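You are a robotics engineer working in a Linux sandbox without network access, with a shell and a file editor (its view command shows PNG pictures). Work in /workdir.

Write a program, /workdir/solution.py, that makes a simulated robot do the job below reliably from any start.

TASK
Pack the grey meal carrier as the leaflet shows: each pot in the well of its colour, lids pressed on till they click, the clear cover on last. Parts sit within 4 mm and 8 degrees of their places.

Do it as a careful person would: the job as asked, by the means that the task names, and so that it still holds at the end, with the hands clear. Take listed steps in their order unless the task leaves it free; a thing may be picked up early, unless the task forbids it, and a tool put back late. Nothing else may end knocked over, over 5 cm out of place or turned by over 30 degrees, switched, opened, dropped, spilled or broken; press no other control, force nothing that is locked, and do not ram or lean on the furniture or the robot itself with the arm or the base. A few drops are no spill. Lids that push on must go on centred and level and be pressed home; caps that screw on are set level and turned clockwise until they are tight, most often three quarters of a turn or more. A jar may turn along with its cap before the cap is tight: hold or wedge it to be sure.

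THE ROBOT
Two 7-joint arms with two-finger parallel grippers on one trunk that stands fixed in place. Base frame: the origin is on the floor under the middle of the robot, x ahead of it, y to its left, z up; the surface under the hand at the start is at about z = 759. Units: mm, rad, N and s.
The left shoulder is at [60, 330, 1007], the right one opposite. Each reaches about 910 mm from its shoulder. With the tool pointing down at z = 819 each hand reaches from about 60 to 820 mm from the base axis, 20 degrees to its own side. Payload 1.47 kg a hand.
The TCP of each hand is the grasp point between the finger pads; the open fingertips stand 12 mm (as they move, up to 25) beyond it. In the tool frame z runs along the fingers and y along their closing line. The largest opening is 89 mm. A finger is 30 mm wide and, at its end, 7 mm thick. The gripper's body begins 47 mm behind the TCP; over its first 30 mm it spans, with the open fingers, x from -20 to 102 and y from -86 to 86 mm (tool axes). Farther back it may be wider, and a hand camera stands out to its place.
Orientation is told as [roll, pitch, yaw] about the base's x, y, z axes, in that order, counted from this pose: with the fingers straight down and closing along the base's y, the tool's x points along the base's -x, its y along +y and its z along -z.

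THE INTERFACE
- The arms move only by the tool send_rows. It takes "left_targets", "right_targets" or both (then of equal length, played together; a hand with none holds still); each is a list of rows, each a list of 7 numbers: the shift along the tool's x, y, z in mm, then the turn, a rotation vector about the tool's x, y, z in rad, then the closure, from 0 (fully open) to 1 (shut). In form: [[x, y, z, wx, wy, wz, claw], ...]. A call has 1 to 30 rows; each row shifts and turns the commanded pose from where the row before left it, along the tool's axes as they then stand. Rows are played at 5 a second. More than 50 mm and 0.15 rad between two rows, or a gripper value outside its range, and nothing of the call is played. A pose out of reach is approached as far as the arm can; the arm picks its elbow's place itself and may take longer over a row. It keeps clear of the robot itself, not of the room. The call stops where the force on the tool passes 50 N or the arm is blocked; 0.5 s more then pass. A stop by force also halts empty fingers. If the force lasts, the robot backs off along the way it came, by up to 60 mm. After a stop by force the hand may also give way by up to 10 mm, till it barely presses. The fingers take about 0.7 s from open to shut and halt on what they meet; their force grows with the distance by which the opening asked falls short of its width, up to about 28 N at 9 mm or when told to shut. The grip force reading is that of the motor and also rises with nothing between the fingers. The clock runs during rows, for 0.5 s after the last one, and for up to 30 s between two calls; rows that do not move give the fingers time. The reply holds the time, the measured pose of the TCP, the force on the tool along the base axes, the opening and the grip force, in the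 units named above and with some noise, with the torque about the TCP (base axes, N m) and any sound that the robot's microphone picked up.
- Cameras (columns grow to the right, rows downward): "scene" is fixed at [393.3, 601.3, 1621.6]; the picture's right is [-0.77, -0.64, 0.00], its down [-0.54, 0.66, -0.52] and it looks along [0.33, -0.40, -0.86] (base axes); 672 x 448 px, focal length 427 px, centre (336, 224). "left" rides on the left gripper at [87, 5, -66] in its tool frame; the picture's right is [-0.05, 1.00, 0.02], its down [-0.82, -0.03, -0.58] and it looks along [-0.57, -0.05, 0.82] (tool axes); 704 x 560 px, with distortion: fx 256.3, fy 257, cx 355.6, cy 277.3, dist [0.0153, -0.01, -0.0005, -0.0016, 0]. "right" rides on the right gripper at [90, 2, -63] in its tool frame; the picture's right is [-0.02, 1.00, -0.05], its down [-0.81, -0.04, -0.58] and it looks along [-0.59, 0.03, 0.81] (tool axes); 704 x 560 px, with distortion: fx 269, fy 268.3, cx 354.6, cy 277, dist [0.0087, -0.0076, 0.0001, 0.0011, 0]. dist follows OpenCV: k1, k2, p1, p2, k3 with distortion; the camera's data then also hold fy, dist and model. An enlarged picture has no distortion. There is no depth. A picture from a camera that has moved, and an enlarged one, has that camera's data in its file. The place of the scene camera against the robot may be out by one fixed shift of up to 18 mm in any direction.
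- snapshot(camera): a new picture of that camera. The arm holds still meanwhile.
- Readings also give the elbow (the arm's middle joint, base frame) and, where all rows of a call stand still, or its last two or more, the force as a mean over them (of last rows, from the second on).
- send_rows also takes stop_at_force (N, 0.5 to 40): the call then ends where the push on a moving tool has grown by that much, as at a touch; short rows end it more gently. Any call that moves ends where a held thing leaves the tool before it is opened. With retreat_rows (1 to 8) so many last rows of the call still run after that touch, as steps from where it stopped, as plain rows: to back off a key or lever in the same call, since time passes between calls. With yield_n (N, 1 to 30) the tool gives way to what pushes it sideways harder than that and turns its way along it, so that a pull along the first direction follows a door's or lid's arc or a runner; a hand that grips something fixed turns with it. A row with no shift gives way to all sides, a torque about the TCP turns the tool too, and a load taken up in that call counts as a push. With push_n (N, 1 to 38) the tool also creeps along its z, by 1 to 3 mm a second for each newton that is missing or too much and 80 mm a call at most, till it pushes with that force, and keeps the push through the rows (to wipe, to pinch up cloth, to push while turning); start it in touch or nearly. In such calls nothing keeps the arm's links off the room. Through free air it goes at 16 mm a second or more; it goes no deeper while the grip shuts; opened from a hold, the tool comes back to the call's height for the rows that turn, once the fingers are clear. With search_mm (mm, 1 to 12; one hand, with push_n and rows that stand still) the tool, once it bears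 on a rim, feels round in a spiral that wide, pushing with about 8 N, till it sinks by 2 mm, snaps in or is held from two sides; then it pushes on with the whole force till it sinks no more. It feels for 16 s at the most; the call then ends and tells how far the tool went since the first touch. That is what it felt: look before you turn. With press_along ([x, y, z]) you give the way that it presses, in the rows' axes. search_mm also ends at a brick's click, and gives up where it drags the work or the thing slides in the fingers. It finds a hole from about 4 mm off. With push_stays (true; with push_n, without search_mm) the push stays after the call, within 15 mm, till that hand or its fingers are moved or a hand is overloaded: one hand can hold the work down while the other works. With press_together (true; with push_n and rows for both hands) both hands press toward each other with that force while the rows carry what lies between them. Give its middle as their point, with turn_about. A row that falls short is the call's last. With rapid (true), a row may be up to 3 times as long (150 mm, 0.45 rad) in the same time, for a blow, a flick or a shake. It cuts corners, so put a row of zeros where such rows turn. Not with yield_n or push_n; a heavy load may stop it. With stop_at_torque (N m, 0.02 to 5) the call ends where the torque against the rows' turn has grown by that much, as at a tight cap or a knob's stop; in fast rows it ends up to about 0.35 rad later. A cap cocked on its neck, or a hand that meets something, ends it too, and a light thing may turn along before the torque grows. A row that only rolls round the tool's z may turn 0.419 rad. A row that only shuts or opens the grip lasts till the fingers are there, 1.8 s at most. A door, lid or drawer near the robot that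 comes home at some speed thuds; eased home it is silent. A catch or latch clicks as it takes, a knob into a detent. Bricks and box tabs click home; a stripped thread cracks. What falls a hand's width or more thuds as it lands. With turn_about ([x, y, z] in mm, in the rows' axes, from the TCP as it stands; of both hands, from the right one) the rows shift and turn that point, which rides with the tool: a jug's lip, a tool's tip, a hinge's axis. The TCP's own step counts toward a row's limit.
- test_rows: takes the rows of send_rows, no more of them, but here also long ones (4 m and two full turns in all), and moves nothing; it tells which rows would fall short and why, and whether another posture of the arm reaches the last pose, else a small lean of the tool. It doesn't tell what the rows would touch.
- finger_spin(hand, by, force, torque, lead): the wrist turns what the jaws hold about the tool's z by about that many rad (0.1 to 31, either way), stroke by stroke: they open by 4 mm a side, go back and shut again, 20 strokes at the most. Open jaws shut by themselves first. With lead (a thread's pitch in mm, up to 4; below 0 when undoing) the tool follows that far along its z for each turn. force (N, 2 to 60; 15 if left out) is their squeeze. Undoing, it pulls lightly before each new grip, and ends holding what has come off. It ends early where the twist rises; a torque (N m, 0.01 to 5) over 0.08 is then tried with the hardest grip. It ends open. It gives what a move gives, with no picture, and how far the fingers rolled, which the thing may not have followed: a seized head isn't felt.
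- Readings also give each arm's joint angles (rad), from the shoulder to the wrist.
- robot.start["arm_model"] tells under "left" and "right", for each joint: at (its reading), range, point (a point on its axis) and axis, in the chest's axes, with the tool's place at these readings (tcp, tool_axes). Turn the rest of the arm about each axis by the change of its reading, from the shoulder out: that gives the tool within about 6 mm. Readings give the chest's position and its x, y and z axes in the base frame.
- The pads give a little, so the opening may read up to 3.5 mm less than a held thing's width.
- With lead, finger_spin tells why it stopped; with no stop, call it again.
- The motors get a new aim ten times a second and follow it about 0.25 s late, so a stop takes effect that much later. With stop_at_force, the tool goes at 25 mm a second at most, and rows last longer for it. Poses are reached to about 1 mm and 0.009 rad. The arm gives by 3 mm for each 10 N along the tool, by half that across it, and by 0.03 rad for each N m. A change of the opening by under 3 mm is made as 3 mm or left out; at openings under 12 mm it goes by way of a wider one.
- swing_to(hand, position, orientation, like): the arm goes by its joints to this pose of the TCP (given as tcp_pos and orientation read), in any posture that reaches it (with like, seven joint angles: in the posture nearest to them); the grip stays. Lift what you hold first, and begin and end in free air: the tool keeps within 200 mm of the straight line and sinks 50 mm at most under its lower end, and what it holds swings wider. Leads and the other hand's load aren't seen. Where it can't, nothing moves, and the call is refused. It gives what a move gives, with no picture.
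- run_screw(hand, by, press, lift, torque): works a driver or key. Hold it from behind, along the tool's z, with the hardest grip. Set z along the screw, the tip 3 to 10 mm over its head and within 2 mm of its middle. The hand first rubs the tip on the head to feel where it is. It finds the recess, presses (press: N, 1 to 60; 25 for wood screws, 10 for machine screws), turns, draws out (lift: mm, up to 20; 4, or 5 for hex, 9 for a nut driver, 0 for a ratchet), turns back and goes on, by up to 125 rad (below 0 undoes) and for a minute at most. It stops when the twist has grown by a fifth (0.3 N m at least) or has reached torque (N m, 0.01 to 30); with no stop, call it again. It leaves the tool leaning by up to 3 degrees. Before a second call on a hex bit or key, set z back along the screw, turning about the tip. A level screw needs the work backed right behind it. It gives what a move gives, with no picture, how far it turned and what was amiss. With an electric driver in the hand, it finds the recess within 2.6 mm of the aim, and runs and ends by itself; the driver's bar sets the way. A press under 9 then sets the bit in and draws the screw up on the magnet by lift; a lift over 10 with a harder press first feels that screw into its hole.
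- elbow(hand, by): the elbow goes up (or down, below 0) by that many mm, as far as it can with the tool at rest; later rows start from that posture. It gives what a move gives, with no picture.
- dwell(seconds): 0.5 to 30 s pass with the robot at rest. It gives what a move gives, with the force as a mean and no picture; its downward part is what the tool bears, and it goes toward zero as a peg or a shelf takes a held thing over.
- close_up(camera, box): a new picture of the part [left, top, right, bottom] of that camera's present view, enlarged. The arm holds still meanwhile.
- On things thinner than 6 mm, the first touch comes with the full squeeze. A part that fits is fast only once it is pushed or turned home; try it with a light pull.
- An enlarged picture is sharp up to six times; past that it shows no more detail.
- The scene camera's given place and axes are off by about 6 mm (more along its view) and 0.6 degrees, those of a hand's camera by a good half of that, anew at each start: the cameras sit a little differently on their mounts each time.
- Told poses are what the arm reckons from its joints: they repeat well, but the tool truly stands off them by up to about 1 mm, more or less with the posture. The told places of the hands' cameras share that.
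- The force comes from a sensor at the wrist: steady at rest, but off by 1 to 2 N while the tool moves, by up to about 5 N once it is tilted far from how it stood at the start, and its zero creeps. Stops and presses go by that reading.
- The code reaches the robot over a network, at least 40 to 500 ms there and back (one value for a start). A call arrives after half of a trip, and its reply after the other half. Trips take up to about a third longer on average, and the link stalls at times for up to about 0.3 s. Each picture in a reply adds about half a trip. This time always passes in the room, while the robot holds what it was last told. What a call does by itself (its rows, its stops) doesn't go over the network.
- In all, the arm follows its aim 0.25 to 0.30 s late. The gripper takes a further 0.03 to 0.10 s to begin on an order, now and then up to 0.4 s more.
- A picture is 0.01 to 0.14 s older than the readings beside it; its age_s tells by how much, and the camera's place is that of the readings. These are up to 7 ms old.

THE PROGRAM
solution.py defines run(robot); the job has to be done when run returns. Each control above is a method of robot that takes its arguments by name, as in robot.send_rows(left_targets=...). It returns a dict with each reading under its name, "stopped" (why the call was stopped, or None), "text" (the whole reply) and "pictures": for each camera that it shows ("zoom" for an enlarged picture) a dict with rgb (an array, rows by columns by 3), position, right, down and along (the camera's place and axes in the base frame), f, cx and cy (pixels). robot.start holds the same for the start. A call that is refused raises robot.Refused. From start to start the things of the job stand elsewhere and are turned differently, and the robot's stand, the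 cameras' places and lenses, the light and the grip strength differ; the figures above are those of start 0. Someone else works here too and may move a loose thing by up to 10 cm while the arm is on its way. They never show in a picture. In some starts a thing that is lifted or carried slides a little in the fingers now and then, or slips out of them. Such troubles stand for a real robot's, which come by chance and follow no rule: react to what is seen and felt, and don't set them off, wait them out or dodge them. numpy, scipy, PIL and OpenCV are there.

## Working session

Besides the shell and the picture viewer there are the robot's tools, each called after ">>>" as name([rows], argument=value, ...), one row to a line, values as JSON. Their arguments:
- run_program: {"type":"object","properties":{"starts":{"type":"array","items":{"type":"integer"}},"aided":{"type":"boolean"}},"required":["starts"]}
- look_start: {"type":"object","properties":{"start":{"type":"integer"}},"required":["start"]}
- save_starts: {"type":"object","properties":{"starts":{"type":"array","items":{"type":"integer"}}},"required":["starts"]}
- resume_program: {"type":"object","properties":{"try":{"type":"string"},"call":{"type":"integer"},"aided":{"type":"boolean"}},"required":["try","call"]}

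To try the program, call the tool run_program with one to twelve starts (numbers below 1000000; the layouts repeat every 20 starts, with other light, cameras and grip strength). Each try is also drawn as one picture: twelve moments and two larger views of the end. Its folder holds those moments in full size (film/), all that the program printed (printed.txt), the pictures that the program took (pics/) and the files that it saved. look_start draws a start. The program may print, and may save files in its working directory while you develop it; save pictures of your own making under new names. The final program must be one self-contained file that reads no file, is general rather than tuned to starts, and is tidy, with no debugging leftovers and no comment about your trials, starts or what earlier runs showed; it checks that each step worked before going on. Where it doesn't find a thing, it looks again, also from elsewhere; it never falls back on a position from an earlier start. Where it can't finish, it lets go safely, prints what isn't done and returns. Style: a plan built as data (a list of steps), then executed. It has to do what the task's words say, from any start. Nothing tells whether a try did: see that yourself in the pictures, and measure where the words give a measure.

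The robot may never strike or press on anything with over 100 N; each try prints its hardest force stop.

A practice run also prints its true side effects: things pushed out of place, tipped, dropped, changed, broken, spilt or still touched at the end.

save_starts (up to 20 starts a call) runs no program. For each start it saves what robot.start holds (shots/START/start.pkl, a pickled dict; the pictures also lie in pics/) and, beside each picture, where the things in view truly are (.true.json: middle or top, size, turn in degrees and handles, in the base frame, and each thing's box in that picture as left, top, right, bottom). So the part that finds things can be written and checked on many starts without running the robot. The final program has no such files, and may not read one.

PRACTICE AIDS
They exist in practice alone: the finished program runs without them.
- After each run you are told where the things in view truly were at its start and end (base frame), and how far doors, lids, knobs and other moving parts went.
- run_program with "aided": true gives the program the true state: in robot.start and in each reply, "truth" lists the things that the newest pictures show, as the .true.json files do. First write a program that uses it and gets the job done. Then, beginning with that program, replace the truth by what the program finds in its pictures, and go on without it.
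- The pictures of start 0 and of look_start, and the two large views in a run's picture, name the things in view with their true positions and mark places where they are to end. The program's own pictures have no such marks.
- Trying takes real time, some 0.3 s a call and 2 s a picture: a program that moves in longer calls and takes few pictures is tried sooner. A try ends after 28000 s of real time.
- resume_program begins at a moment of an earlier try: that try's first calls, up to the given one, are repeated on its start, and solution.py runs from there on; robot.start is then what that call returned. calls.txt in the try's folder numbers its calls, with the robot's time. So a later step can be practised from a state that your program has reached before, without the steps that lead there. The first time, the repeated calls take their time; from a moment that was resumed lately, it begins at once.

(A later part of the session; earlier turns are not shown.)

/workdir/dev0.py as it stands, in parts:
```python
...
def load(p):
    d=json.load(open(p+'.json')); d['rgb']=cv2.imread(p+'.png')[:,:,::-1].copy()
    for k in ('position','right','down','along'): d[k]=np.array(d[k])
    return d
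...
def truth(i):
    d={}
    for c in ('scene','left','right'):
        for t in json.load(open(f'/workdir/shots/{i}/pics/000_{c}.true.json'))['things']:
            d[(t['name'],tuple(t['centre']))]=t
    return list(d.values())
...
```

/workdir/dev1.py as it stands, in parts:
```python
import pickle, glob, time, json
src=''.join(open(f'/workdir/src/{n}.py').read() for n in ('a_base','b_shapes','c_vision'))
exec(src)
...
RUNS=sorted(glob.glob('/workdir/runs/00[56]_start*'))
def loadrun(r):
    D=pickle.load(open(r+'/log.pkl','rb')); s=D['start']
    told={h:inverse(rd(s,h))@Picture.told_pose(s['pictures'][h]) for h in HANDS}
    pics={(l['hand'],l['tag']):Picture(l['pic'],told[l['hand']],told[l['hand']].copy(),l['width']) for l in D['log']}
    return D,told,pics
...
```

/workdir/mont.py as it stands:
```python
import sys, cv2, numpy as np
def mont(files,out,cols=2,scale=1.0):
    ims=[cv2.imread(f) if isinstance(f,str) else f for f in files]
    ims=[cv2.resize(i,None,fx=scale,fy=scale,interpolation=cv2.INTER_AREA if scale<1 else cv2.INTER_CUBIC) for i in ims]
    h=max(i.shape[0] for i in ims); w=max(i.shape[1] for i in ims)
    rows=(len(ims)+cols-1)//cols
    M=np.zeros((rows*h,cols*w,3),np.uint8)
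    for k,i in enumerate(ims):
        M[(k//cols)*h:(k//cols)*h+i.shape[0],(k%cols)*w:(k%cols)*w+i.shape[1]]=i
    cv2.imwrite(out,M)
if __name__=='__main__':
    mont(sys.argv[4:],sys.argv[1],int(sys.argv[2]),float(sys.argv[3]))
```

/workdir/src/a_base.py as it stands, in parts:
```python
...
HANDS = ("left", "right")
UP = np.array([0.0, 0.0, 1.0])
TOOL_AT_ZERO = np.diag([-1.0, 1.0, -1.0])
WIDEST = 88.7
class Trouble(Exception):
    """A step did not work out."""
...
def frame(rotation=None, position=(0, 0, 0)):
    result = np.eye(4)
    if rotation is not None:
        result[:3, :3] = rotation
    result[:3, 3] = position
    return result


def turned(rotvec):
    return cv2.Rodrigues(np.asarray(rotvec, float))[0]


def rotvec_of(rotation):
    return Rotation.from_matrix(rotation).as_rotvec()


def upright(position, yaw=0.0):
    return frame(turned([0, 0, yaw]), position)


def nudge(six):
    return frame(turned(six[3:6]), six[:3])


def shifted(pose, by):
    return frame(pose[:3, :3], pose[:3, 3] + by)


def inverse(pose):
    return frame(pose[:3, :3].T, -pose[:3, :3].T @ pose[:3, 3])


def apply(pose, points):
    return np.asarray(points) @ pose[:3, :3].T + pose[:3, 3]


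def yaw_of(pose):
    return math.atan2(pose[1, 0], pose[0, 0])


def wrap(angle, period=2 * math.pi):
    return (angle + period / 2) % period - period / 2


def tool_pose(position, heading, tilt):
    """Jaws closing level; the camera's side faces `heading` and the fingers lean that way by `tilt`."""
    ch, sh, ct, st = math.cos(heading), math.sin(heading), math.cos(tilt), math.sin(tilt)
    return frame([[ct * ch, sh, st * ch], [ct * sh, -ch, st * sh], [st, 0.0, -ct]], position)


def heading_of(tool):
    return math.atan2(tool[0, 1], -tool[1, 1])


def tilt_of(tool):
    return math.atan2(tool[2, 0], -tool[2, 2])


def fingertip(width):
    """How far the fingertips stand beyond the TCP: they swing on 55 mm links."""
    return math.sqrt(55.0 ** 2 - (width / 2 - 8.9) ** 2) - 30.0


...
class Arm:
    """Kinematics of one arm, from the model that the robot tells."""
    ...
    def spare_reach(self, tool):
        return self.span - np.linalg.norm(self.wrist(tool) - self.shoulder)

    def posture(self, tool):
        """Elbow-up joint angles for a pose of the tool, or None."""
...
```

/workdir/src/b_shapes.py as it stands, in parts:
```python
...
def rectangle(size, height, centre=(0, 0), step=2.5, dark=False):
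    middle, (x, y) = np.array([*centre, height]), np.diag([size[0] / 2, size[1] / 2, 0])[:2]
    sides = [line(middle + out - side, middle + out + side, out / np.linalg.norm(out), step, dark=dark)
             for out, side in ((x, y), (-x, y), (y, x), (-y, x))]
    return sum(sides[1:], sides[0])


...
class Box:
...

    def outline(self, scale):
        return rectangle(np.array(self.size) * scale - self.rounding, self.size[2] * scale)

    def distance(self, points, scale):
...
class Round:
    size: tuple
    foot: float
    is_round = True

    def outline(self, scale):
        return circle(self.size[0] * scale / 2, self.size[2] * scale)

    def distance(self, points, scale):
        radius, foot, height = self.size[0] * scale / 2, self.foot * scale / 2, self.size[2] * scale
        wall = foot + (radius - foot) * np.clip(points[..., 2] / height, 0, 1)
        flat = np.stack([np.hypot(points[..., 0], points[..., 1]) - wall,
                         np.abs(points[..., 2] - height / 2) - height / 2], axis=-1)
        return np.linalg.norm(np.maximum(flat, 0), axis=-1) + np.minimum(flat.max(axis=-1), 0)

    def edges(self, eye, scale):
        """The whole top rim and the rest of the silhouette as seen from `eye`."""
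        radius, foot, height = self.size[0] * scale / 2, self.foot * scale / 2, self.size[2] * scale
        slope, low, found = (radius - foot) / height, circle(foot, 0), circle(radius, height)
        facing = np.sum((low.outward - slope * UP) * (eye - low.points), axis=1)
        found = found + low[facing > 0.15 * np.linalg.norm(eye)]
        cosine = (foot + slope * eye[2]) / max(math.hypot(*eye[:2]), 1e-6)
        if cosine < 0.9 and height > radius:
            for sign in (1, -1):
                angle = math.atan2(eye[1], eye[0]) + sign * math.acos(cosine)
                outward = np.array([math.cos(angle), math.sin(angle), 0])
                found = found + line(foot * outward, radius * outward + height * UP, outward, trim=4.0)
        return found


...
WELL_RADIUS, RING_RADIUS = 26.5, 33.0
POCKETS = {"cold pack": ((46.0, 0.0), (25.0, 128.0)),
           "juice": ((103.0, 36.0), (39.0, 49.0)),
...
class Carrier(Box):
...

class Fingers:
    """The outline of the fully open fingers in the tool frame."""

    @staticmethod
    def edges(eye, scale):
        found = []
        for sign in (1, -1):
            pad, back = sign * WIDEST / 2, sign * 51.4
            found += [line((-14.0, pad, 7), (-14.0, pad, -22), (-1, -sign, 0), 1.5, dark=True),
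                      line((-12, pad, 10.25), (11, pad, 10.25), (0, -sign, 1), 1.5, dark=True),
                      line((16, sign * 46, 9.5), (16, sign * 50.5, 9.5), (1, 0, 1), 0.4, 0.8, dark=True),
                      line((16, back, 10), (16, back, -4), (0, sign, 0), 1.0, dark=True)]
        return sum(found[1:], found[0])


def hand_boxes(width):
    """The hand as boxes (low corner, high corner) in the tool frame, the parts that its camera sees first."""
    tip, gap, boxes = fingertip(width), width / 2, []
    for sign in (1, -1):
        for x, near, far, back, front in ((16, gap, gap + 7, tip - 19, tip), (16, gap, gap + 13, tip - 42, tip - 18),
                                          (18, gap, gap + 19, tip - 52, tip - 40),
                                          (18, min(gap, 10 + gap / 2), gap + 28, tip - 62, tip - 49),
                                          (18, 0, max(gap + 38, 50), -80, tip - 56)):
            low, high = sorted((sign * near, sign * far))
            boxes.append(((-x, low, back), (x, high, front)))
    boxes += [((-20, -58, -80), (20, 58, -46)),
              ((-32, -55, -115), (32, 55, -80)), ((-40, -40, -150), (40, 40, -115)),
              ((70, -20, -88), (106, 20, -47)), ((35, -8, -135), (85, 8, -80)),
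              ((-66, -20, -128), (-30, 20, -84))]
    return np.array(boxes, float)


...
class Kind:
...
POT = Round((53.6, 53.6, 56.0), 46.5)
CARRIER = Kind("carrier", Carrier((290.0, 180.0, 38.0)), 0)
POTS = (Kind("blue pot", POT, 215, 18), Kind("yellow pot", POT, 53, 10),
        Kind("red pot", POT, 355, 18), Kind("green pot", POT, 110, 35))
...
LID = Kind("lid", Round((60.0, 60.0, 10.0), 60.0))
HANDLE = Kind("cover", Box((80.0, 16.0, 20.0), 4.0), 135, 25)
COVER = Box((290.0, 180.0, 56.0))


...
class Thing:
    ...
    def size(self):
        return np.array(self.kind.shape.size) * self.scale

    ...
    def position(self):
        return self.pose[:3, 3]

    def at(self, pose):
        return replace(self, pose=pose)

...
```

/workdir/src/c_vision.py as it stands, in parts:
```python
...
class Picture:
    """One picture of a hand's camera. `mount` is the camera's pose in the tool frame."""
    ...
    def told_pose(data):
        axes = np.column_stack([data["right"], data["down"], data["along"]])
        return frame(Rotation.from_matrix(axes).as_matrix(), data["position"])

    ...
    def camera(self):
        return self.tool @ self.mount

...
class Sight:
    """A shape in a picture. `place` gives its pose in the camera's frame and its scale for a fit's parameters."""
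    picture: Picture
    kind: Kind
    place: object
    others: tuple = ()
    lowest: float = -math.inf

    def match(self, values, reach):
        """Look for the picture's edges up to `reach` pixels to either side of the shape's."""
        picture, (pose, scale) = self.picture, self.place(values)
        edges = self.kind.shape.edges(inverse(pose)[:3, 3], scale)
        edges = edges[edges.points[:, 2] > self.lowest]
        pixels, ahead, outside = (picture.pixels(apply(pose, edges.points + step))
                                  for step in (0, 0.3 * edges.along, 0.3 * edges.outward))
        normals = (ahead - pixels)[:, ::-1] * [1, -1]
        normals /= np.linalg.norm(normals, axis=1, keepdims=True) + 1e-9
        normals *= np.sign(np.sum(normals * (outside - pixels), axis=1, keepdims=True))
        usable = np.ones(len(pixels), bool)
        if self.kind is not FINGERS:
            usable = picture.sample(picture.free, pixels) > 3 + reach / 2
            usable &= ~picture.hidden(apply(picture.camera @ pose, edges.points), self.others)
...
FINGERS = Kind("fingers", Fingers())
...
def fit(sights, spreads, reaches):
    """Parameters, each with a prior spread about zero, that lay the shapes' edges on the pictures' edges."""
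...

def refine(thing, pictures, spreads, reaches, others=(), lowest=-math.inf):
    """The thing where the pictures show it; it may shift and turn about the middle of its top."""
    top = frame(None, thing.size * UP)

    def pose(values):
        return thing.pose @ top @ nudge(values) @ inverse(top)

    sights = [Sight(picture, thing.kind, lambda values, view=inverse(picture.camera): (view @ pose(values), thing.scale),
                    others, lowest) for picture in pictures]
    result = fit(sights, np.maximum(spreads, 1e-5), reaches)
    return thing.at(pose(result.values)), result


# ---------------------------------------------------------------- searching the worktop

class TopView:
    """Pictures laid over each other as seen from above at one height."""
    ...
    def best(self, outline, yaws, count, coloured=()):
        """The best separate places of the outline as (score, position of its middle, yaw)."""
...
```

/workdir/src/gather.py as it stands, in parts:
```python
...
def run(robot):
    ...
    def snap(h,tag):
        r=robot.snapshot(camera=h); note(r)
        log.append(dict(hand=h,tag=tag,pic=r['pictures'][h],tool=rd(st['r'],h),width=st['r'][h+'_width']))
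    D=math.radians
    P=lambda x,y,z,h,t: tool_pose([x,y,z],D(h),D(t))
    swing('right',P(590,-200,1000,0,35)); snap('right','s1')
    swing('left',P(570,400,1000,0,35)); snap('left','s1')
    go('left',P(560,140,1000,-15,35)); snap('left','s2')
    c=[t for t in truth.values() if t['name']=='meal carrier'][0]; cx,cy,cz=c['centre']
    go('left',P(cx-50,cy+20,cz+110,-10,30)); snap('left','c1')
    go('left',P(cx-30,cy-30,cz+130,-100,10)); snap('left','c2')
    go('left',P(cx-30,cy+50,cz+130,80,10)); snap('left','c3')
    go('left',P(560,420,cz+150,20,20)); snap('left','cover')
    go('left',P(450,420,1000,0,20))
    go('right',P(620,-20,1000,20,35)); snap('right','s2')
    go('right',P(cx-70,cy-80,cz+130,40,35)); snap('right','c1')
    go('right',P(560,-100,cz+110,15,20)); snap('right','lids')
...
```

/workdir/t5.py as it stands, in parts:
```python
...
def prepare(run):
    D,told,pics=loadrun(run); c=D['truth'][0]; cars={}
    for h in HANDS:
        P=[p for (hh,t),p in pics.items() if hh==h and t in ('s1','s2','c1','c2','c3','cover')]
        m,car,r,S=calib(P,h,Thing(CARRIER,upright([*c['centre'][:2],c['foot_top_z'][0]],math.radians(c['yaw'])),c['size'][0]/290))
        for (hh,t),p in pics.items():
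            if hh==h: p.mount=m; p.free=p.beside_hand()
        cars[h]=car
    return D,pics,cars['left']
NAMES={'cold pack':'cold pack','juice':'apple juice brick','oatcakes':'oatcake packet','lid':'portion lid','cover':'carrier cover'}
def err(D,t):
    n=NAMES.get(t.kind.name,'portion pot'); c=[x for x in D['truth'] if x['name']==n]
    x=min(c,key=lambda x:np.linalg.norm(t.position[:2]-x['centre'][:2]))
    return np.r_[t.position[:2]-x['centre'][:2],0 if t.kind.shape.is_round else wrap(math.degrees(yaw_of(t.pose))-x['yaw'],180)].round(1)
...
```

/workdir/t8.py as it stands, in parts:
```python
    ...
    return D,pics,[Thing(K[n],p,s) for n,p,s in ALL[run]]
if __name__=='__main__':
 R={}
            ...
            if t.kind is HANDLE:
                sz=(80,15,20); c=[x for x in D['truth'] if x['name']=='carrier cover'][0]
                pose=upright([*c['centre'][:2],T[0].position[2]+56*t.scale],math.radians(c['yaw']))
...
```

View /workdir/tmp/a.png

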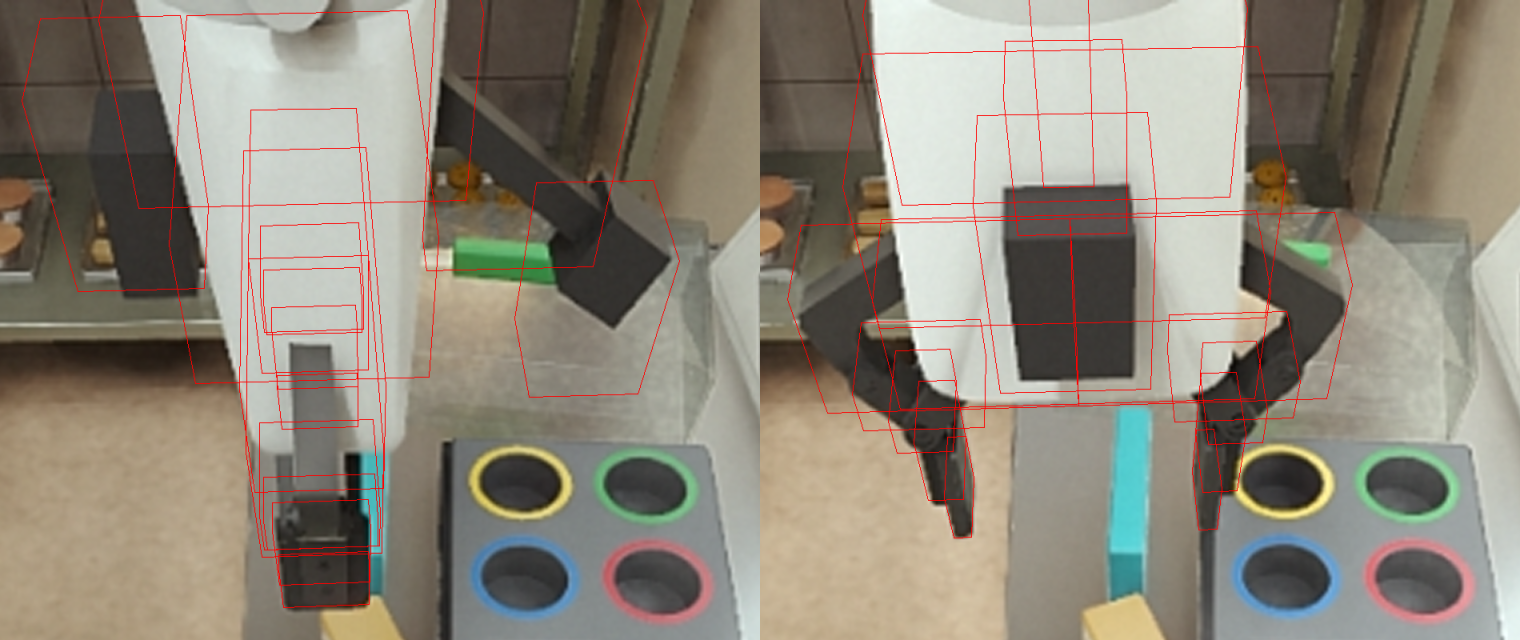

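```bash
cd /workdir && python - <<'E'
s=open('src/b_shapes.py').read()
s=s.replace("((-66, -20, -128), (-30, 20, -84))","((-54, -18, -122), (-28, 18, -83))").replace("((70, -20, -88), (106, 20, -47))","((70, -20, -88), (106, 20, -52))")
s=s.replace('''    def outline(self, scale):
        return rectangle(np.array(self.size) * scale - self.rounding, self.size[2] * scale)
''','''    def sides(self, scale):
        """The ways to take it from above, as (the hand's heading against the shape, width)."""
        return [(turn, width * scale) for turn, width in ((0.0, self.size[1]), (math.pi / 2, self.size[0]))
                if width * scale < WIDEST - 15]

    def outline(self, scale):
        return rectangle(np.array(self.size) * scale - self.rounding, self.size[2] * scale)
''')
s=s.replace('''    is_round = True

''','''    is_round = True

    def sides(self, scale):
        return [(0.0, self.size[0] * scale)]

''')
s=s.replace('''class Fingers:
''','''class Cover(Box):
    """A clear box with a handle on top; only the handle shows well."""
    HANDLE = Box((80.0, 16.0, 20.0), 4.0)

    def roof(self, scale):
        return (self.size[2] - self.HANDLE.size[2]) * scale * UP

    def on_roof(self, edges, scale):
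        return replace(edges, points=edges.points + self.roof(scale))

    def sides(self, scale):
        return self.HANDLE.sides(scale)[:1]

    def outline(self, scale):
        return self.on_roof(self.HANDLE.outline(scale), scale)

    def edges(self, eye, scale):
        return self.on_roof(self.HANDLE.edges(eye - self.roof(scale), scale), scale)

    def distance(self, points, scale):
        body = Box((*self.size[:2], self.roof(1.0)[2]))
        return np.minimum(body.distance(points, scale), self.HANDLE.distance(points - self.roof(scale), scale))


class Fingers:
''')
s=s.replace('''HANDLE = Kind("cover", Box((80.0, 16.0, 20.0), 4.0), 135, 25)
COVER = Box((290.0, 180.0, 56.0))
''','''COVER = Kind("cover", Cover((290.0, 180.0, 76.0)), 135, 25)
''')
s=s.replace('''CARRIER = Kind("carrier", Carrier((290.0, 180.0, 38.0)), 0)''','''CARRIER = Kind("carrier", Carrier((290.0, 180.0, 38.0)))''')
open('src/b_shapes.py','w').write(s)

s=open('src/c_vision.py').read()
s=s.replace("    lowest: float = -math.inf\n","").replace("        edges = edges[edges.points[:, 2] > self.lowest]\n","")
a=s.index('def refine('); b=s.index('# ---------------------------------------------------------------- searching')
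s=s[:a]+'''def refine(thing, pictures, spreads, reaches, others=(), pivot=None):
    """The thing where the pictures show it; it may shift and turn in the pivot's frame, by default its top."""
    pivot = thing.pose @ frame(None, thing.size * UP) if pivot is None else pivot
    local = inverse(pivot) @ thing.pose

    def sight(picture):
        view = inverse(picture.camera) @ pivot
        return Sight(picture, thing.kind, lambda values: (view @ nudge(values) @ local, thing.scale), others)

    result = fit([sight(picture) for picture in pictures], np.maximum(spreads, 1e-5), reaches)
    return thing.at(pivot @ nudge(result.values) @ local), result


def calibrate(pictures, carrier, spreads):
    """The true mount of the camera that took the pictures, and the carrier's pose and scale, fitted together."""
    told = pictures[0].mount

    def placed(values):
        return carrier.pose @ nudge([*values[6:9], 0, 0, values[9]]), carrier.scale * (1 + values[10])

    def sights(index, picture):
        def carrier_seen(values):
            pose, scale = placed(values)
            tool = picture.tool @ nudge(values[11 + 6 * index:17 + 6 * index])
            return inverse(tool @ told @ nudge(values[:6])) @ pose, scale

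        return [Sight(picture, CARRIER, carrier_seen),
                Sight(picture, FINGERS, lambda values: (inverse(told @ nudge(values[:6])), 1.0))]

    result = fit([sight for pair in enumerate(pictures) for sight in sights(*pair)],
                 [3.0] * 3 + [0.006] * 3 + list(spreads) + ([0.4] * 3 + [0.001] * 3) * len(pictures),
                 (14, 10, 7, 5, 3, 2, 2))
    return told @ nudge(result.values[:6]), Thing(CARRIER, *placed(result.values)), result


'''+s[b:]
s+='''

def candidates(kind, scale, floor, pictures, area, others=(), count=1):
    """The likeliest places of a thing of this kind that stands on the floor, as (score, thing)."""
    shape = kind.shape
    outline = shape.outline(scale)
    view = TopView(pictures, floor + shape.size[2] * scale, area, others, None if kind is CARRIER else kind)
    step = min(6.0 / np.abs(outline.points[:, :2]).max(), 0.17)
    yaws = [0.0] if shape.is_round else np.arange(0, (2 if kind is CARRIER else 1) * math.pi, step)
    coloured = () if kind is CARRIER else (0.95,) if kind in POTS else (0.3, 0.7)
    return [(score, Thing(kind, upright([*middle[:2], floor], yaw), scale))
            for score, middle, yaw in view.best(outline, yaws, count, coloured)]
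'''
open('src/c_vision.py','w').write(s)
E
cat > t11.py <<'E'
from dev1 import *
np.set_printoptions(suppress=True,linewidth=200)
for run in RUNS:
    D,told,pics=loadrun(run); c=D['truth'][0]; t0=time.time()
    p=pics['left','s2']
    found=[candidates(CARRIER,s,759,[p],((520,880),(-100,460)),count=2) for s in (0.9,0.94,0.98,1.02)]
    sc,car=max((f[0] for f in found),key=lambda x:x[0]); t1=time.time()
    m,car2,r=calibrate([pics['left','s1'],p],car,[8,8,8,.05,.04])
    m,car3,r3=calibrate([pics['left',t] for t in ('s1','s2','c1','c2','c3')],car2,[3,3,3,.02,.02])
    m,car4,r4=calibrate([pics['right',t] for t in ('s2','c1')],car3,[.7,.7,.7,.002,1e-5])
    f=lambda k:np.r_[k.position+[0,0,19*k.scale]-c['centre'],wrap(math.degrees(yaw_of(k.pose))-c['yaw'],360),k.scale*290-c['size'][0]].round(1)
    print(run[-7:],np.round([x[0][0] for x in found],2),round(max(x[1][0] for x in found),2),f(car),f(car2),'%.2f'%r.agreeing,f(car3),'%.2f %.2f'%(r3.agreeing,r4.agreeing),'%.1f %.1f'%(t1-t0,time.time()-t1))
E
export OMP_NUM_THREADS=1; python t11.py
```

```text
_start0 [0.38 0.44 0.59 0.65] 0.48 [-1.  -3.   0.4 -0.7  7.8] [-1.  -0.2 -0.4 -0.2  0.1] 0.98 [-0.4 -0.1 -0.2 -0.3  0.1] 0.98 0.98 5.7 0.7
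start21 [0.34 0.39 0.53 0.69] 0.47 [ 3.  -2.   2.4  0.3  5.8] [-0.2 -0.6 -0.1 -0.1 -0.1] 0.98 [ 0.1 -0.4  0.1 -0.1 -0.1] 0.98 1.00 5.6 0.7
start22 [0.33 0.41 0.6  0.62] 0.46 [ 6.   3.   5.4 -1.6  6.8] [ 1.1  0.8  1.1 -0.4 -1.2] 0.98 [ 0.7  0.4  0.4 -0.4 -0.7] 0.98 0.99 5.5 0.6
start23 [0.42 0.56 0.66 0.47] 0.47 [ 2.   0.  -4.4 -1.5  4.2] [-1.3 -0.6 -1.  -0.6 -0.8] 0.99 [-1.5 -0.8 -1.3 -0.6 -0.4] 0.99 0.99 5.4 0.6
start24 [0.35 0.45 0.65 0.52] 0.48 [ 4.   2.   0.6 -1.1  3.2] [0.8 0.2 0.3 0.3 0.9] 0.98 [0.6 0.1 0.3 0.3 0.9] 0.98 0.99 5.5 0.6
start26 [0.39 0.59 0.52 0.35] 0.43 [ 1.   2.  -2.1 -0.7 -0.4] [-0.3 -0.8  0.8  0.  -0.1] 0.98 [ 0.2 -0.7  0.7  0.   0. ] 0.98 0.99 5.5 0.7
start27 [0.49 0.69 0.49 0.36] 0.46 [ 6.   1.   0.9 -1.   0.6] [ 0.5 -0.   0.7 -0.1 -0.2] 0.99 [ 0.2  0.4  0.9 -0.1 -0.5] 0.98 1.00 5.4 0.6
start28 [0.46 0.59 0.65 0.44] 0.51 [-1.  -2.   3.6  0.6  5.2] [ 0.5 -0.6 -0.4  0.4  0.4] 0.98 [ 0.6 -0.3 -0.   0.4  0.2] 0.98 0.99 5.3 0.6
start30 [0.61 0.66 0.41 0.34] 0.51 [ 0.   6.  -9.1 -0.3  4.6] [ 0.7 -0.7  0.3  0.1 -0.4] 0.98 [ 0.7 -0.6 -0.3  0.1 -0.1] 0.98 1.00 5.5 0.7
start32 [0.31 0.4  0.48 0.65] 0.47 [ 6.   2.  -7.6 -1.6  9.8] [ 1.2  0.5 -0.1 -0.1  0.2] 0.99 [ 0.7  0.8  0.1 -0.1 -0.3] 0.98 1.00 5.9 0.7
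start33 [0.44 0.61 0.55 0.37] 0.49 [ 0.   0.  -9.1  1.1  2.6] [ 0.4 -0.2  0.5 -0.1  0.7] 0.97 [ 0.3  0.4  0.8 -0.1  0.3] 0.98 1.00 5.8 0.7
start34 [0.48 0.68 0.51 0.35] 0.43 [-1.  -1.  -2.1 -1.1  1.6] [ 0.2 -0.4  0.1  0.1 -1. ] 0.99 [ 0.3 -0.3 -0.4  0.2 -0.8] 0.99 0.99 5.8 0.7
start39 [0.36 0.43 0.62 0.54] 0.45 [ 1.  -2.   5.6 -1.  -2.8] [-0.  -0.7  0.6  0.3 -0.4] 0.98 [-0.3 -0.7  0.3  0.3 -0.3] 0.98 0.99 6.0 0.7
```

```bash
cd /workdir && cat > src/d_hand.py <<'E'


# ---------------------------------------------------------------- the hands

class Slipped(Trouble):
    """A held thing has left the fingers."""


class Hand:
    """One arm with its gripper and camera. `hold` is the pose of its load in the tool frame."""

    def __init__(self, robot, name):
        start = robot.start
        self.robot, self.name = robot, name
        self.arm = Arm(start["arm_model"][name], frame(np.array(start["chest axes"]).T, start["chest position"]))
        self.read(start)
        self.aim, self.asked = self.tool, WIDEST
        self.mount = self.told_mount = inverse(self.tool) @ Picture.told_pose(start["pictures"][name])
        self.load = self.hold = None
        self.ready = False

    def read(self, reply):
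        rotation = Rotation.from_euler("xyz", reply[self.name + "_orientation"]).as_matrix() @ TOOL_AT_ZERO
        self.tool = frame(rotation, reply[self.name + "_tcp_pos"])
        self.width, self.squeeze = reply[self.name + "_width"], reply[self.name + "_grip_force"]
        self.force = np.array(reply[self.name + "_ft_force"])

    def look(self):
        data = self.robot.snapshot(camera=self.name)["pictures"][self.name]
        return Picture(data, self.told_mount, self.mount, self.width)

    def swing(self, goal):
        """Go by the joints into the elbow-up posture in which all the work is done."""
        orientation = Rotation.from_matrix(goal[:3, :3] @ TOOL_AT_ZERO).as_euler("xyz")
        self.read(self.robot.swing_to(hand=self.name, position=goal[:3, 3].tolist(), orientation=orientation.tolist(),
                                      like=self.arm.posture(goal).tolist()))
        self.aim, self.ready = self.tool, True

    def send(self, poses, **options):
        """Lead the tool through the poses and return the reply."""
        rows, closure = [], float(np.clip(1 - self.asked / WIDEST, 0, 1))
        for pose in poses:
            step, self.aim = inverse(self.aim) @ pose, pose
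            rows.append([*step[:3, 3].tolist(), *rotvec_of(step[:3, :3]).tolist(), closure])
        reply = self.robot.send_rows(**{self.name + "_targets": rows}, **options)
        self.read(reply)
        off = inverse(self.aim) @ self.tool
        trust = 1.0 if reply["stopped"] or np.linalg.norm(off[:3, 3]) > 2.0 else 0.3
        self.aim = self.aim @ nudge(trust * np.r_[off[:3, 3], rotvec_of(off[:3, :3])])
        if self.load is not None:
            self.load.pose = self.tool @ self.hold
            if self.squeeze < 5:
                lost, self.load = self.load, None
                raise Slipped(f"the {lost.kind.name} slipped from the fingers")
        return reply

    def spin(self, tool):
        """How far the tool's heading is turned from the way that the arm reaches out."""
        return wrap(heading_of(tool) - self.arm.bearing(tool[:3, 3]))

    def path(self, goal, stride):
        """Poses on the straight way to the goal; the tool turns about the vertical, so that a load stays upright."""
        start, bearing = self.aim, self.arm.bearing
        turn = self.spin(goal) + bearing(goal[:3, 3]) - self.spin(start) - bearing(start[:3, 3])
        lean = rotvec_of(start[:3, :3].T @ turned(-turn * UP) @ goal[:3, :3])
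        shift = goal[:3, 3] - start[:3, 3]
        count = math.ceil(max(np.linalg.norm(shift) / stride, (abs(turn) + np.linalg.norm(lean)) / 0.12, 1))
        return [frame(turned(share * turn * UP) @ start[:3, :3] @ turned(share * lean), start[:3, 3] + share * shift)
                for share in np.linspace(0, 1, min(count, 30) + 1)[1:]]

    def move(self, goal, stride=35.0):
        """Go straight through free air."""
        reply = self.send(self.path(goal, stride))
        if reply["stopped"] or np.linalg.norm(self.tool[:3, 3] - goal[:3, 3]) > 8:
            raise Trouble(f"the {self.name} hand did not get through ({reply['stopped'] or 'out of reach'})")

    def lower(self, goal, force, stride=1.6):
        """Go straight to the goal, slowly; tell whether the tool touched something on the way."""
        return bool(self.send(self.path(goal, stride), stop_at_force=force)["stopped"])

    def press(self, force, **options):
        """Push straight down with this force and return the reply."""
        return self.send([self.aim] * 8, push_n=force, press_along=(-self.aim[2, :3]).tolist(), **options)

    def set_jaws(self, opening):
        self.asked = opening
        self.send([self.aim])

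    def let_go(self, opening):
        self.load = None
        self.set_jaws(opening)
E
cat > src/e_grips.py <<'E'


# ---------------------------------------------------------------- choosing grips

TILTS = np.radians([0, 5, 10, 15, 20, 25, 30, 35, 40, 45, 50, 55, 60])
PLAY = 12.0
HEADROOM = 14.0


def hand_points(width):
    """Points all over the hand in the tool frame."""
    clouds = []
    for low, high in hand_boxes(width):
        marks = [np.linspace(a, b, 2 + int((b - a) / (8 if high[2] > -20 else 16))) for a, b in zip(low, high)]
        clouds.append(np.stack(np.meshgrid(*marks), axis=-1).reshape(-1, 3))
    return np.vstack(clouds)


def corners_of(thing):
    return (CORNERS - [0.5, 0.5, 0]) * thing.size


def stances(thing):
    """The turns about its own axis that leave the thing looking the same."""
    count = 24 if thing.kind.shape.is_round else 2
    return [upright((0, 0, 0), 2 * math.pi * index / count) for index in range(count)]


def pinch(thing, turn, width, tilt, depth):
    """The tool's pose in the thing's frame for a grip that reaches `depth` below its top, or None."""
    under_top = min(5.0, depth / 3)
    aside = 7.0 * min(tilt / 0.25, 1.0) if depth < 12 else 0.0
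    behind_tip = min((depth - under_top - (15 - aside) * math.sin(tilt)) / math.cos(tilt), 20.0)
    if behind_tip < (1.0 if depth < 12 else 6.0):
        return None
    contact = tool_pose((0, 0, thing.size[2] - under_top), turn, tilt)
    return contact @ frame(None, (aside, 0, behind_tip - fingertip(width)))


def above(tool, height, thing=None, hold=None):
    """The tool's pose straight over this one at which the hand and its load just clear the height."""
    boxes = hand_boxes(0.0)
    points = (boxes[:, :1] + CORNERS * (boxes[:, 1:] - boxes[:, :1])).reshape(-1, 3)
    if thing is not None:
        points = np.vstack([points, apply(hold, corners_of(thing))])
    return shifted(tool, (height - apply(tool, points)[:, 2].min()) * UP)


@dataclass
class Carry:
    """How one hand takes a thing from where it stands to a goal."""
    hand: Hand
    width: float
    grip: np.ndarray      # the tool's pose in the thing's frame
    start: np.ndarray     # the stance in which the thing is taken
    finish: np.ndarray    # the stance in which it is set down
    goal: np.ndarray
    cost: float


def best_carry(hands, thing, goal, depth, others, ceiling, limit=math.inf):
    """The easiest carry of the thing to the goal, or None if no hand can do it at less than the limit."""
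    best = None

    def best_stance(hand, pose, grip, cloud):
        near = [other for other in others if other.distance(pose[:3, 3] + thing.size * UP) < 170]
        options = []
        for stance in stances(thing):
            tool = pose @ stance @ grip
            spin = abs(hand.spin(tool))
            spare = min(hand.arm.spare_reach(at) for at in (tool, above(tool, ceiling, thing, inverse(grip))))
            if spin < 2.0 and spare > 8:
                options.append((4 * spin ** 2 + max(30 - spare, 0) ** 2 / 40, tool, stance))
        choice = math.inf, None
        for cost, tool, stance in sorted(options, key=lambda option: option[0]):
            if cost < choice[0]:
                points = apply(tool, cloud)
                room = min([other.distance(points).min() for other in near if other.kind is not CARRIER or
                            other.distance(pose[:3, 3]) > 10 and pose[2, 3] < other.position[2] + 2] + [99.0])
                if room > 2.0:
                    choice = min(choice, (cost + max(14 - room, 0) ** 2 / 4, stance), key=lambda pair: pair[0])
        return choice

    for tilt in TILTS:
        for turn, width in thing.kind.shape.sides(thing.scale):
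            grip = pinch(thing, turn, width, tilt, depth)
            if grip is None:
                continue
            cloud = hand_points(width + PLAY)
            for hand in hands:
                cost = math.degrees(tilt) ** 2 / 40
                if cost < limit:
                    extra, finish = best_stance(hand, goal, grip, cloud)
                    cost += extra
                if cost < limit:
                    extra, start = best_stance(hand, thing.pose, grip, cloud)
                    cost += extra
                if cost < limit:
                    best, limit = Carry(hand, width, grip, start, finish, goal, cost), cost
    return best
E
cat > src/f_route.py <<'E'


RELAY_COST = 22.0


def grip_depth(thing, goal_depth=math.inf):
    """How far the fingers may reach down from the thing's top when it is sunk by `goal_depth` at its goal."""
    if thing.kind is COVER:
        return Cover.HANDLE.size[2] * thing.scale - 3
    if thing.kind is LID:
        return thing.size[2] - 1.5
    return min(thing.size[2] - goal_depth - 4, 32.0)


def free_spots(thing, others, worktop, floor):
    """Free places on the worktop for the thing, those first that suit both arms."""
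    x, y = np.meshgrid(np.arange(480.0, 800.0, 15.0), np.arange(-250.0, 500.0, 15.0))
    points = np.c_[x.ravel(), y.ravel(), np.full(x.size, floor + 5)]
    points = points[[cv2.pointPolygonTest(worktop, tuple(point[:2]), False) > 0 for point in points]]
    room = np.min([other.distance(points) for other in others], axis=0) - np.hypot(*thing.size[:2]) / 2
    cost = np.maximum(30 - room, 0) ** 2 / 10 + np.linalg.norm(points[:, :2] - [540, 40], axis=1) / 10
    spots = []
    for index in np.argsort(cost):
        if room[index] > -4 and all(np.linalg.norm(points[index] - spot) > 35 for spot in spots):
            spots.append(points[index])
    return [np.array([*spot[:2], floor]) for spot in spots[:8]]


def best_route(hands, thing, goal, sunk, others, worktop, floor, ceiling):
    """The carries that bring the thing to its goal: one, or two by way of a free spot on the worktop."""
    direct = best_carry(hands, thing, goal, grip_depth(thing, sunk), others, ceiling)
    route, limit = ([direct], direct.cost) if direct else ([], math.inf)
    if thing.kind is COVER or limit < RELAY_COST + 5:
        return route
    turns = [0.0] if thing.kind.shape.is_round else np.radians([0, 45, 90, 135])
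    for rank, spot in enumerate(free_spots(thing, others, worktop, floor)):
        for turn in turns:
            stage, fixed = upright(spot, yaw_of(goal) + turn), RELAY_COST + 2 * rank
            second = best_carry(hands, thing.at(stage), goal, grip_depth(thing, sunk), others, ceiling, limit - fixed)
            first = second and best_carry(hands, thing, stage, grip_depth(thing, 0), others, ceiling,
                                          limit - fixed - second.cost)
            if first:
                route, limit = [first, second], fixed + first.cost + second.cost
    return route
E
cat > t12.py <<'E'
import sys,time,types
from dev0 import *
exec(''.join(open(f'/workdir/src/{n}.py').read() for n in ('a_base','b_shapes','c_vision','d_hand','e_grips','f_route')))
KN={'meal carrier':CARRIER,'cold pack':COLD_PACK,'apple juice brick':JUICE,'oatcake packet':OATCAKES,'portion lid':LID,'carrier cover':COVER}
def world(i):
    tr=truth(i); s=[t for t in tr if t['name']=='meal carrier'][0]['size'][0]/290; T=[]; k=0
    for t in tr:
        if t['name']=='portion pot': kind=POTS[k]; k+=1
        else: kind=KN[t['name']]
        T.append(Thing(kind,upright([*t['centre'][:2],t['foot_top_z'][0]],math.radians(t['yaw'])),s))
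    return T,s
if __name__=='__main__':
  for i in range(20):
    robot=types.SimpleNamespace(start=start(i)); hands=[Hand(robot,h) for h in HANDS]
    T,s=world(i); car=[t for t in T if t.kind is CARRIER][0]; floor=car.position[2]; ceil=floor+76*s+HEADROOM
    hull=cv2.convexHull(np.float32([t.position[:2] for t in T]))
    of=lambda *k:[t for t in T if t.kind in k]
    seat=lambda xy,z:car.pose@frame(None,np.array([*xy,z])*s)
    steps=[(of(COLD_PACK)[0],seat(POCKETS['cold pack'][0],8),30*s)]
    steps+=[(p,seat(WELLS[POTS.index(p.kind)],8),30*s) for p in sorted(of(*POTS),key=lambda t:t.position[0])]
    steps+=[(l,seat(w,60),0) for l,w in zip(sorted(of(LID),key=lambda t:np.linalg.norm(t.position-hands[0].arm.shoulder)),WELLS)]
    steps+=[(t,seat(POCKETS[t.kind.name][0],8),30*s) for t in of(JUICE)+of(OATCAKES)]+[(t,seat((0,0),28),0) for t in of(COVER)]
    txt=''; t0=time.time()
    for t,g,sunk in steps:
        r=best_route(hands,t,g,sunk,[o for o in T if o is not t],hull,floor,ceil)
        txt+=t.kind.name[:3]+':'+('+'.join('%s%d(%d)'%(c.hand.name[0],round(math.degrees(tilt_of(c.grip))),c.cost) for c in r) or 'NONE')+' '
        t.pose=g
    print(i,txt,'%.0fs'%(time.time()-t0),flush=True)
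E
export OMP_NUM_THREADS=1; python t12.py
```

```text
0 col:l0(9) blu:l0(0) gre:l15(9) yel:r30(26)+l5(7) red:r40(53) lid:l0(5) lid:l0(7) lid:l0(8) lid:l10(15) jui:l5(9) oat:r10(9) cov:l0(9)  3s
1 col:l5(7) blu:l10(3) yel:l15(8) gre:r20(14) red:l25(18) lid:l10(7) lid:l15(15) lid:l15(13) lid:r20(16) jui:NONE oat:r40(46)+l5(1) cov:l10(11)  7s
2 col:l5(6) blu:l0(0) gre:l20(11) red:r30(29) yel:r35(41)+l5(6) lid:l0(5) lid:l5(8) lid:l5(6) lid:r20(17) jui:l15(19) oat:r10(4) cov:l0(5)  2s
3 col:l0(3) gre:l25(18) blu:l15(9) yel:r25(18)+l5(9) red:l40(53) lid:l0(5) lid:l0(7) lid:l0(7) lid:l5(13) jui:l15(14) oat:l0(4) cov:l0(8)  2s
4 col:l0(8) yel:l5(4) gre:l5(9) blu:r0(0)+l5(3) red:r35(35) lid:l0(7) lid:l0(10) lid:l5(6) lid:r20(18) jui:r15(18) oat:r20(17) cov:l0(8)  1s
5 col:l0(6) yel:l0(2) blu:l15(7) red:l30(22) gre:r35(43) lid:l0(5) lid:l0(6) lid:l0(5) lid:l10(15) jui:l10(11) oat:r25(18) cov:l0(7)  1s
6 col:l10(12) red:l0(1) gre:l25(22) blu:r10(2)+l5(2) yel:l45(72) lid:l5(8) lid:l10(11) lid:l15(11) lid:l25(21) jui:l20(42) oat:r20(12) cov:l10(9)  3s
7 col:l0(9) yel:l10(6) red:l0(0) gre:r35(47) blu:r35(30)+l10(5) lid:l10(9) lid:l10(11) lid:l10(8) lid:l20(22) jui:r25(19) oat:r15(14) cov:l0(9)  2s
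8 col:l0(8) red:l0(0) gre:l0(3) blu:l20(12) yel:l10(10) lid:l0(5) lid:l0(7) lid:l0(6) lid:l5(9) jui:r45(57)+l0(6) oat:l25(28) cov:l0(8)  4s
9 col:l0(4) blu:l5(8) red:r0(0)+l0(0) yel:l20(14) gre:r20(20) lid:l5(6) lid:l10(11) lid:l5(7) lid:r25(20) jui:r35(38) oat:l0(18) cov:l0(8)  2s
10 col:l0(4) red:l20(13) blu:l15(5) gre:r30(35) yel:r45(54)+l10(14) lid:l0(8) lid:l0(8) lid:l10(12) lid:l5(15) jui:l0(13) oat:l0(6) cov:l0(8)  2s
11 col:l5(9) red:l20(11) yel:r10(2)+l15(9) gre:r30(29) blu:r50(71)+l10(5) lid:l10(7) lid:l15(14) lid:l15(11) lid:r25(20) jui:l15(24) oat:l0(5) cov:l10(13)  2s
12 col:l0(2) red:l15(9) yel:l35(33) gre:r35(39) blu:r40(43)+l10(4) lid:l5(7) lid:l5(11) lid:l5(6) lid:l15(19) jui:l10(14) oat:l0(8) cov:l0(9)  2s
13 col:l5(11) gre:l0(3) red:r0(0)+l0(2) blu:r25(16)+l10(3) yel:r60(101)+l15(13) lid:l10(9) lid:l20(19) lid:r5(0)+l0(8) lid:l25(22) jui:l15(28) oat:r20(17) cov:l15(24)  4s
14 col:l10(10) red:l0(1) yel:r0(0)+l10(4) blu:l40(56) gre:r30(31) lid:l5(7) lid:l10(9) lid:l15(11) lid:r20(21) jui:r20(29) oat:r10(5) cov:l10(7)  3s
15 col:l5(5) gre:r25(24) red:l35(32) blu:r20(10)+l20(11) yel:r35(39)+l20(16) lid:l0(22) lid:l10(10) lid:l10(10) lid:r25(20) jui:l15(16) oat:r10(6) cov:l0(8)  2s
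16 col:l5(8) gre:l0(4) red:l0(1) blu:l25(17) yel:r30(24)+l15(12) lid:l10(9) lid:l10(17) lid:l5(8) lid:l10(16) jui:r35(52) oat:r10(11) cov:l5(16)  3s
17 col:l5(5) red:r5(0)+l0(0) blu:l20(11) yel:l35(34) gre:r35(46) lid:l0(5) lid:l5(8) lid:l15(19) lid:l20(19) jui:l25(23) oat:l5(5) cov:l0(4)  2s
18 col:l5(8) blu:l5(2) gre:r20(14) yel:l30(35) red:r30(34) lid:l5(6) lid:l15(14) lid:l15(11) lid:r20(18) jui:l15(21) oat:r55(86)+r5(3) cov:l10(10)  5s
19 col:l5(11) red:r15(5)+l0(0) yel:l20(13) blu:r35(37)+l10(4) gre:r30(38) lid:l5(6) lid:l10(11) lid:l15(11) lid:r35(61) jui:l20(39) oat:l5(8) cov:l10(9)  4s
```

```bash
cd /workdir && python - <<'E'
s=open('src/e_grips.py').read()
a=s.index("                room = min([other"); b=s.index("                if room > 2.0")
s=s[:a]+"                room = clearance(points, near)\n"+s[b:]
s=s.replace('''@dataclass
class Carry''','''def clearance(points, things):
    """How near the points come to the things, of those points that don't pass over them."""
    gaps = [thing.distance(points[points[:, 2] < thing.position[2] + thing.size[2] + 2.5]) for thing in things]
    return np.concatenate([[99.0], *gaps]).min()


@dataclass
class Carry''')
s=s.replace('''                points = apply(tool, cloud)
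                room = clearance(points, near)
''','''                room = clearance(apply(tool, cloud), near)
''')
open('src/e_grips.py','w').write(s)
E
cat > t13.py <<'E'
from t12 import *
robot=types.SimpleNamespace(start=start(1)); h=Hand(robot,'right'); T,s=world(1)
j=[t for t in T if t.kind is JUICE][0]; o=[t for t in T if t.kind is OATCAKES]
for tilt in (35,45,50,55,60,65,70,80):
    out=[]
    for turn,w in j.kind.shape.sides(s)+[(-0.66,55),(-0.9,55)]:
        g=pinch(j,turn,w,math.radians(tilt),32)
        for st in stances(j):
            tool=j.pose@st@g
            if abs(h.spin(tool))<1.5: out.append((round(math.degrees(h.spin(tool))),round(h.arm.spare_reach(tool)),round(h.arm.spare_reach(shifted(tool,90*UP))),round(clearance(apply(tool,hand_points(w+12)),o))))
    print(tilt,out)
E
python t13.py
```

```text
35 [(47, -58, -62, 12), (-43, -50, -55, 32), (9, -17, -20, 4), (-5, -16, -18, 7)]
45 [(47, -42, -43, 13), (-43, -33, -34, 30), (9, 4, 7, 4), (-5, 6, 9, 6)]
50 [(47, -35, -34, 13), (-43, -26, -25, 31), (9, 12, 17, 3), (-5, 13, 19, 6)]
55 [(47, -30, -28, 13), (-43, -21, -17, 27), (9, 17, 25, 3), (-5, 18, 27, 6)]
60 [(47, -27, -22, 14), (-43, -16, -11, 28), (9, 19, 31, 2), (-5, 20, 32, 4)]
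65 [(47, -24, -17, 13), (-43, -14, -6, -1), (9, 19, 34, 2), (-5, 19, 34, 2)]
70 [(47, -23, -14, 13), (-43, -12, -3, -1), (9, 18, 34, 0), (-5, 16, 34, 0)]
80 [(47, -24, -11, 12), (-43, -13, 0, -8), (9, 16, 31, -5), (-5, 12, 27, -5)]
```

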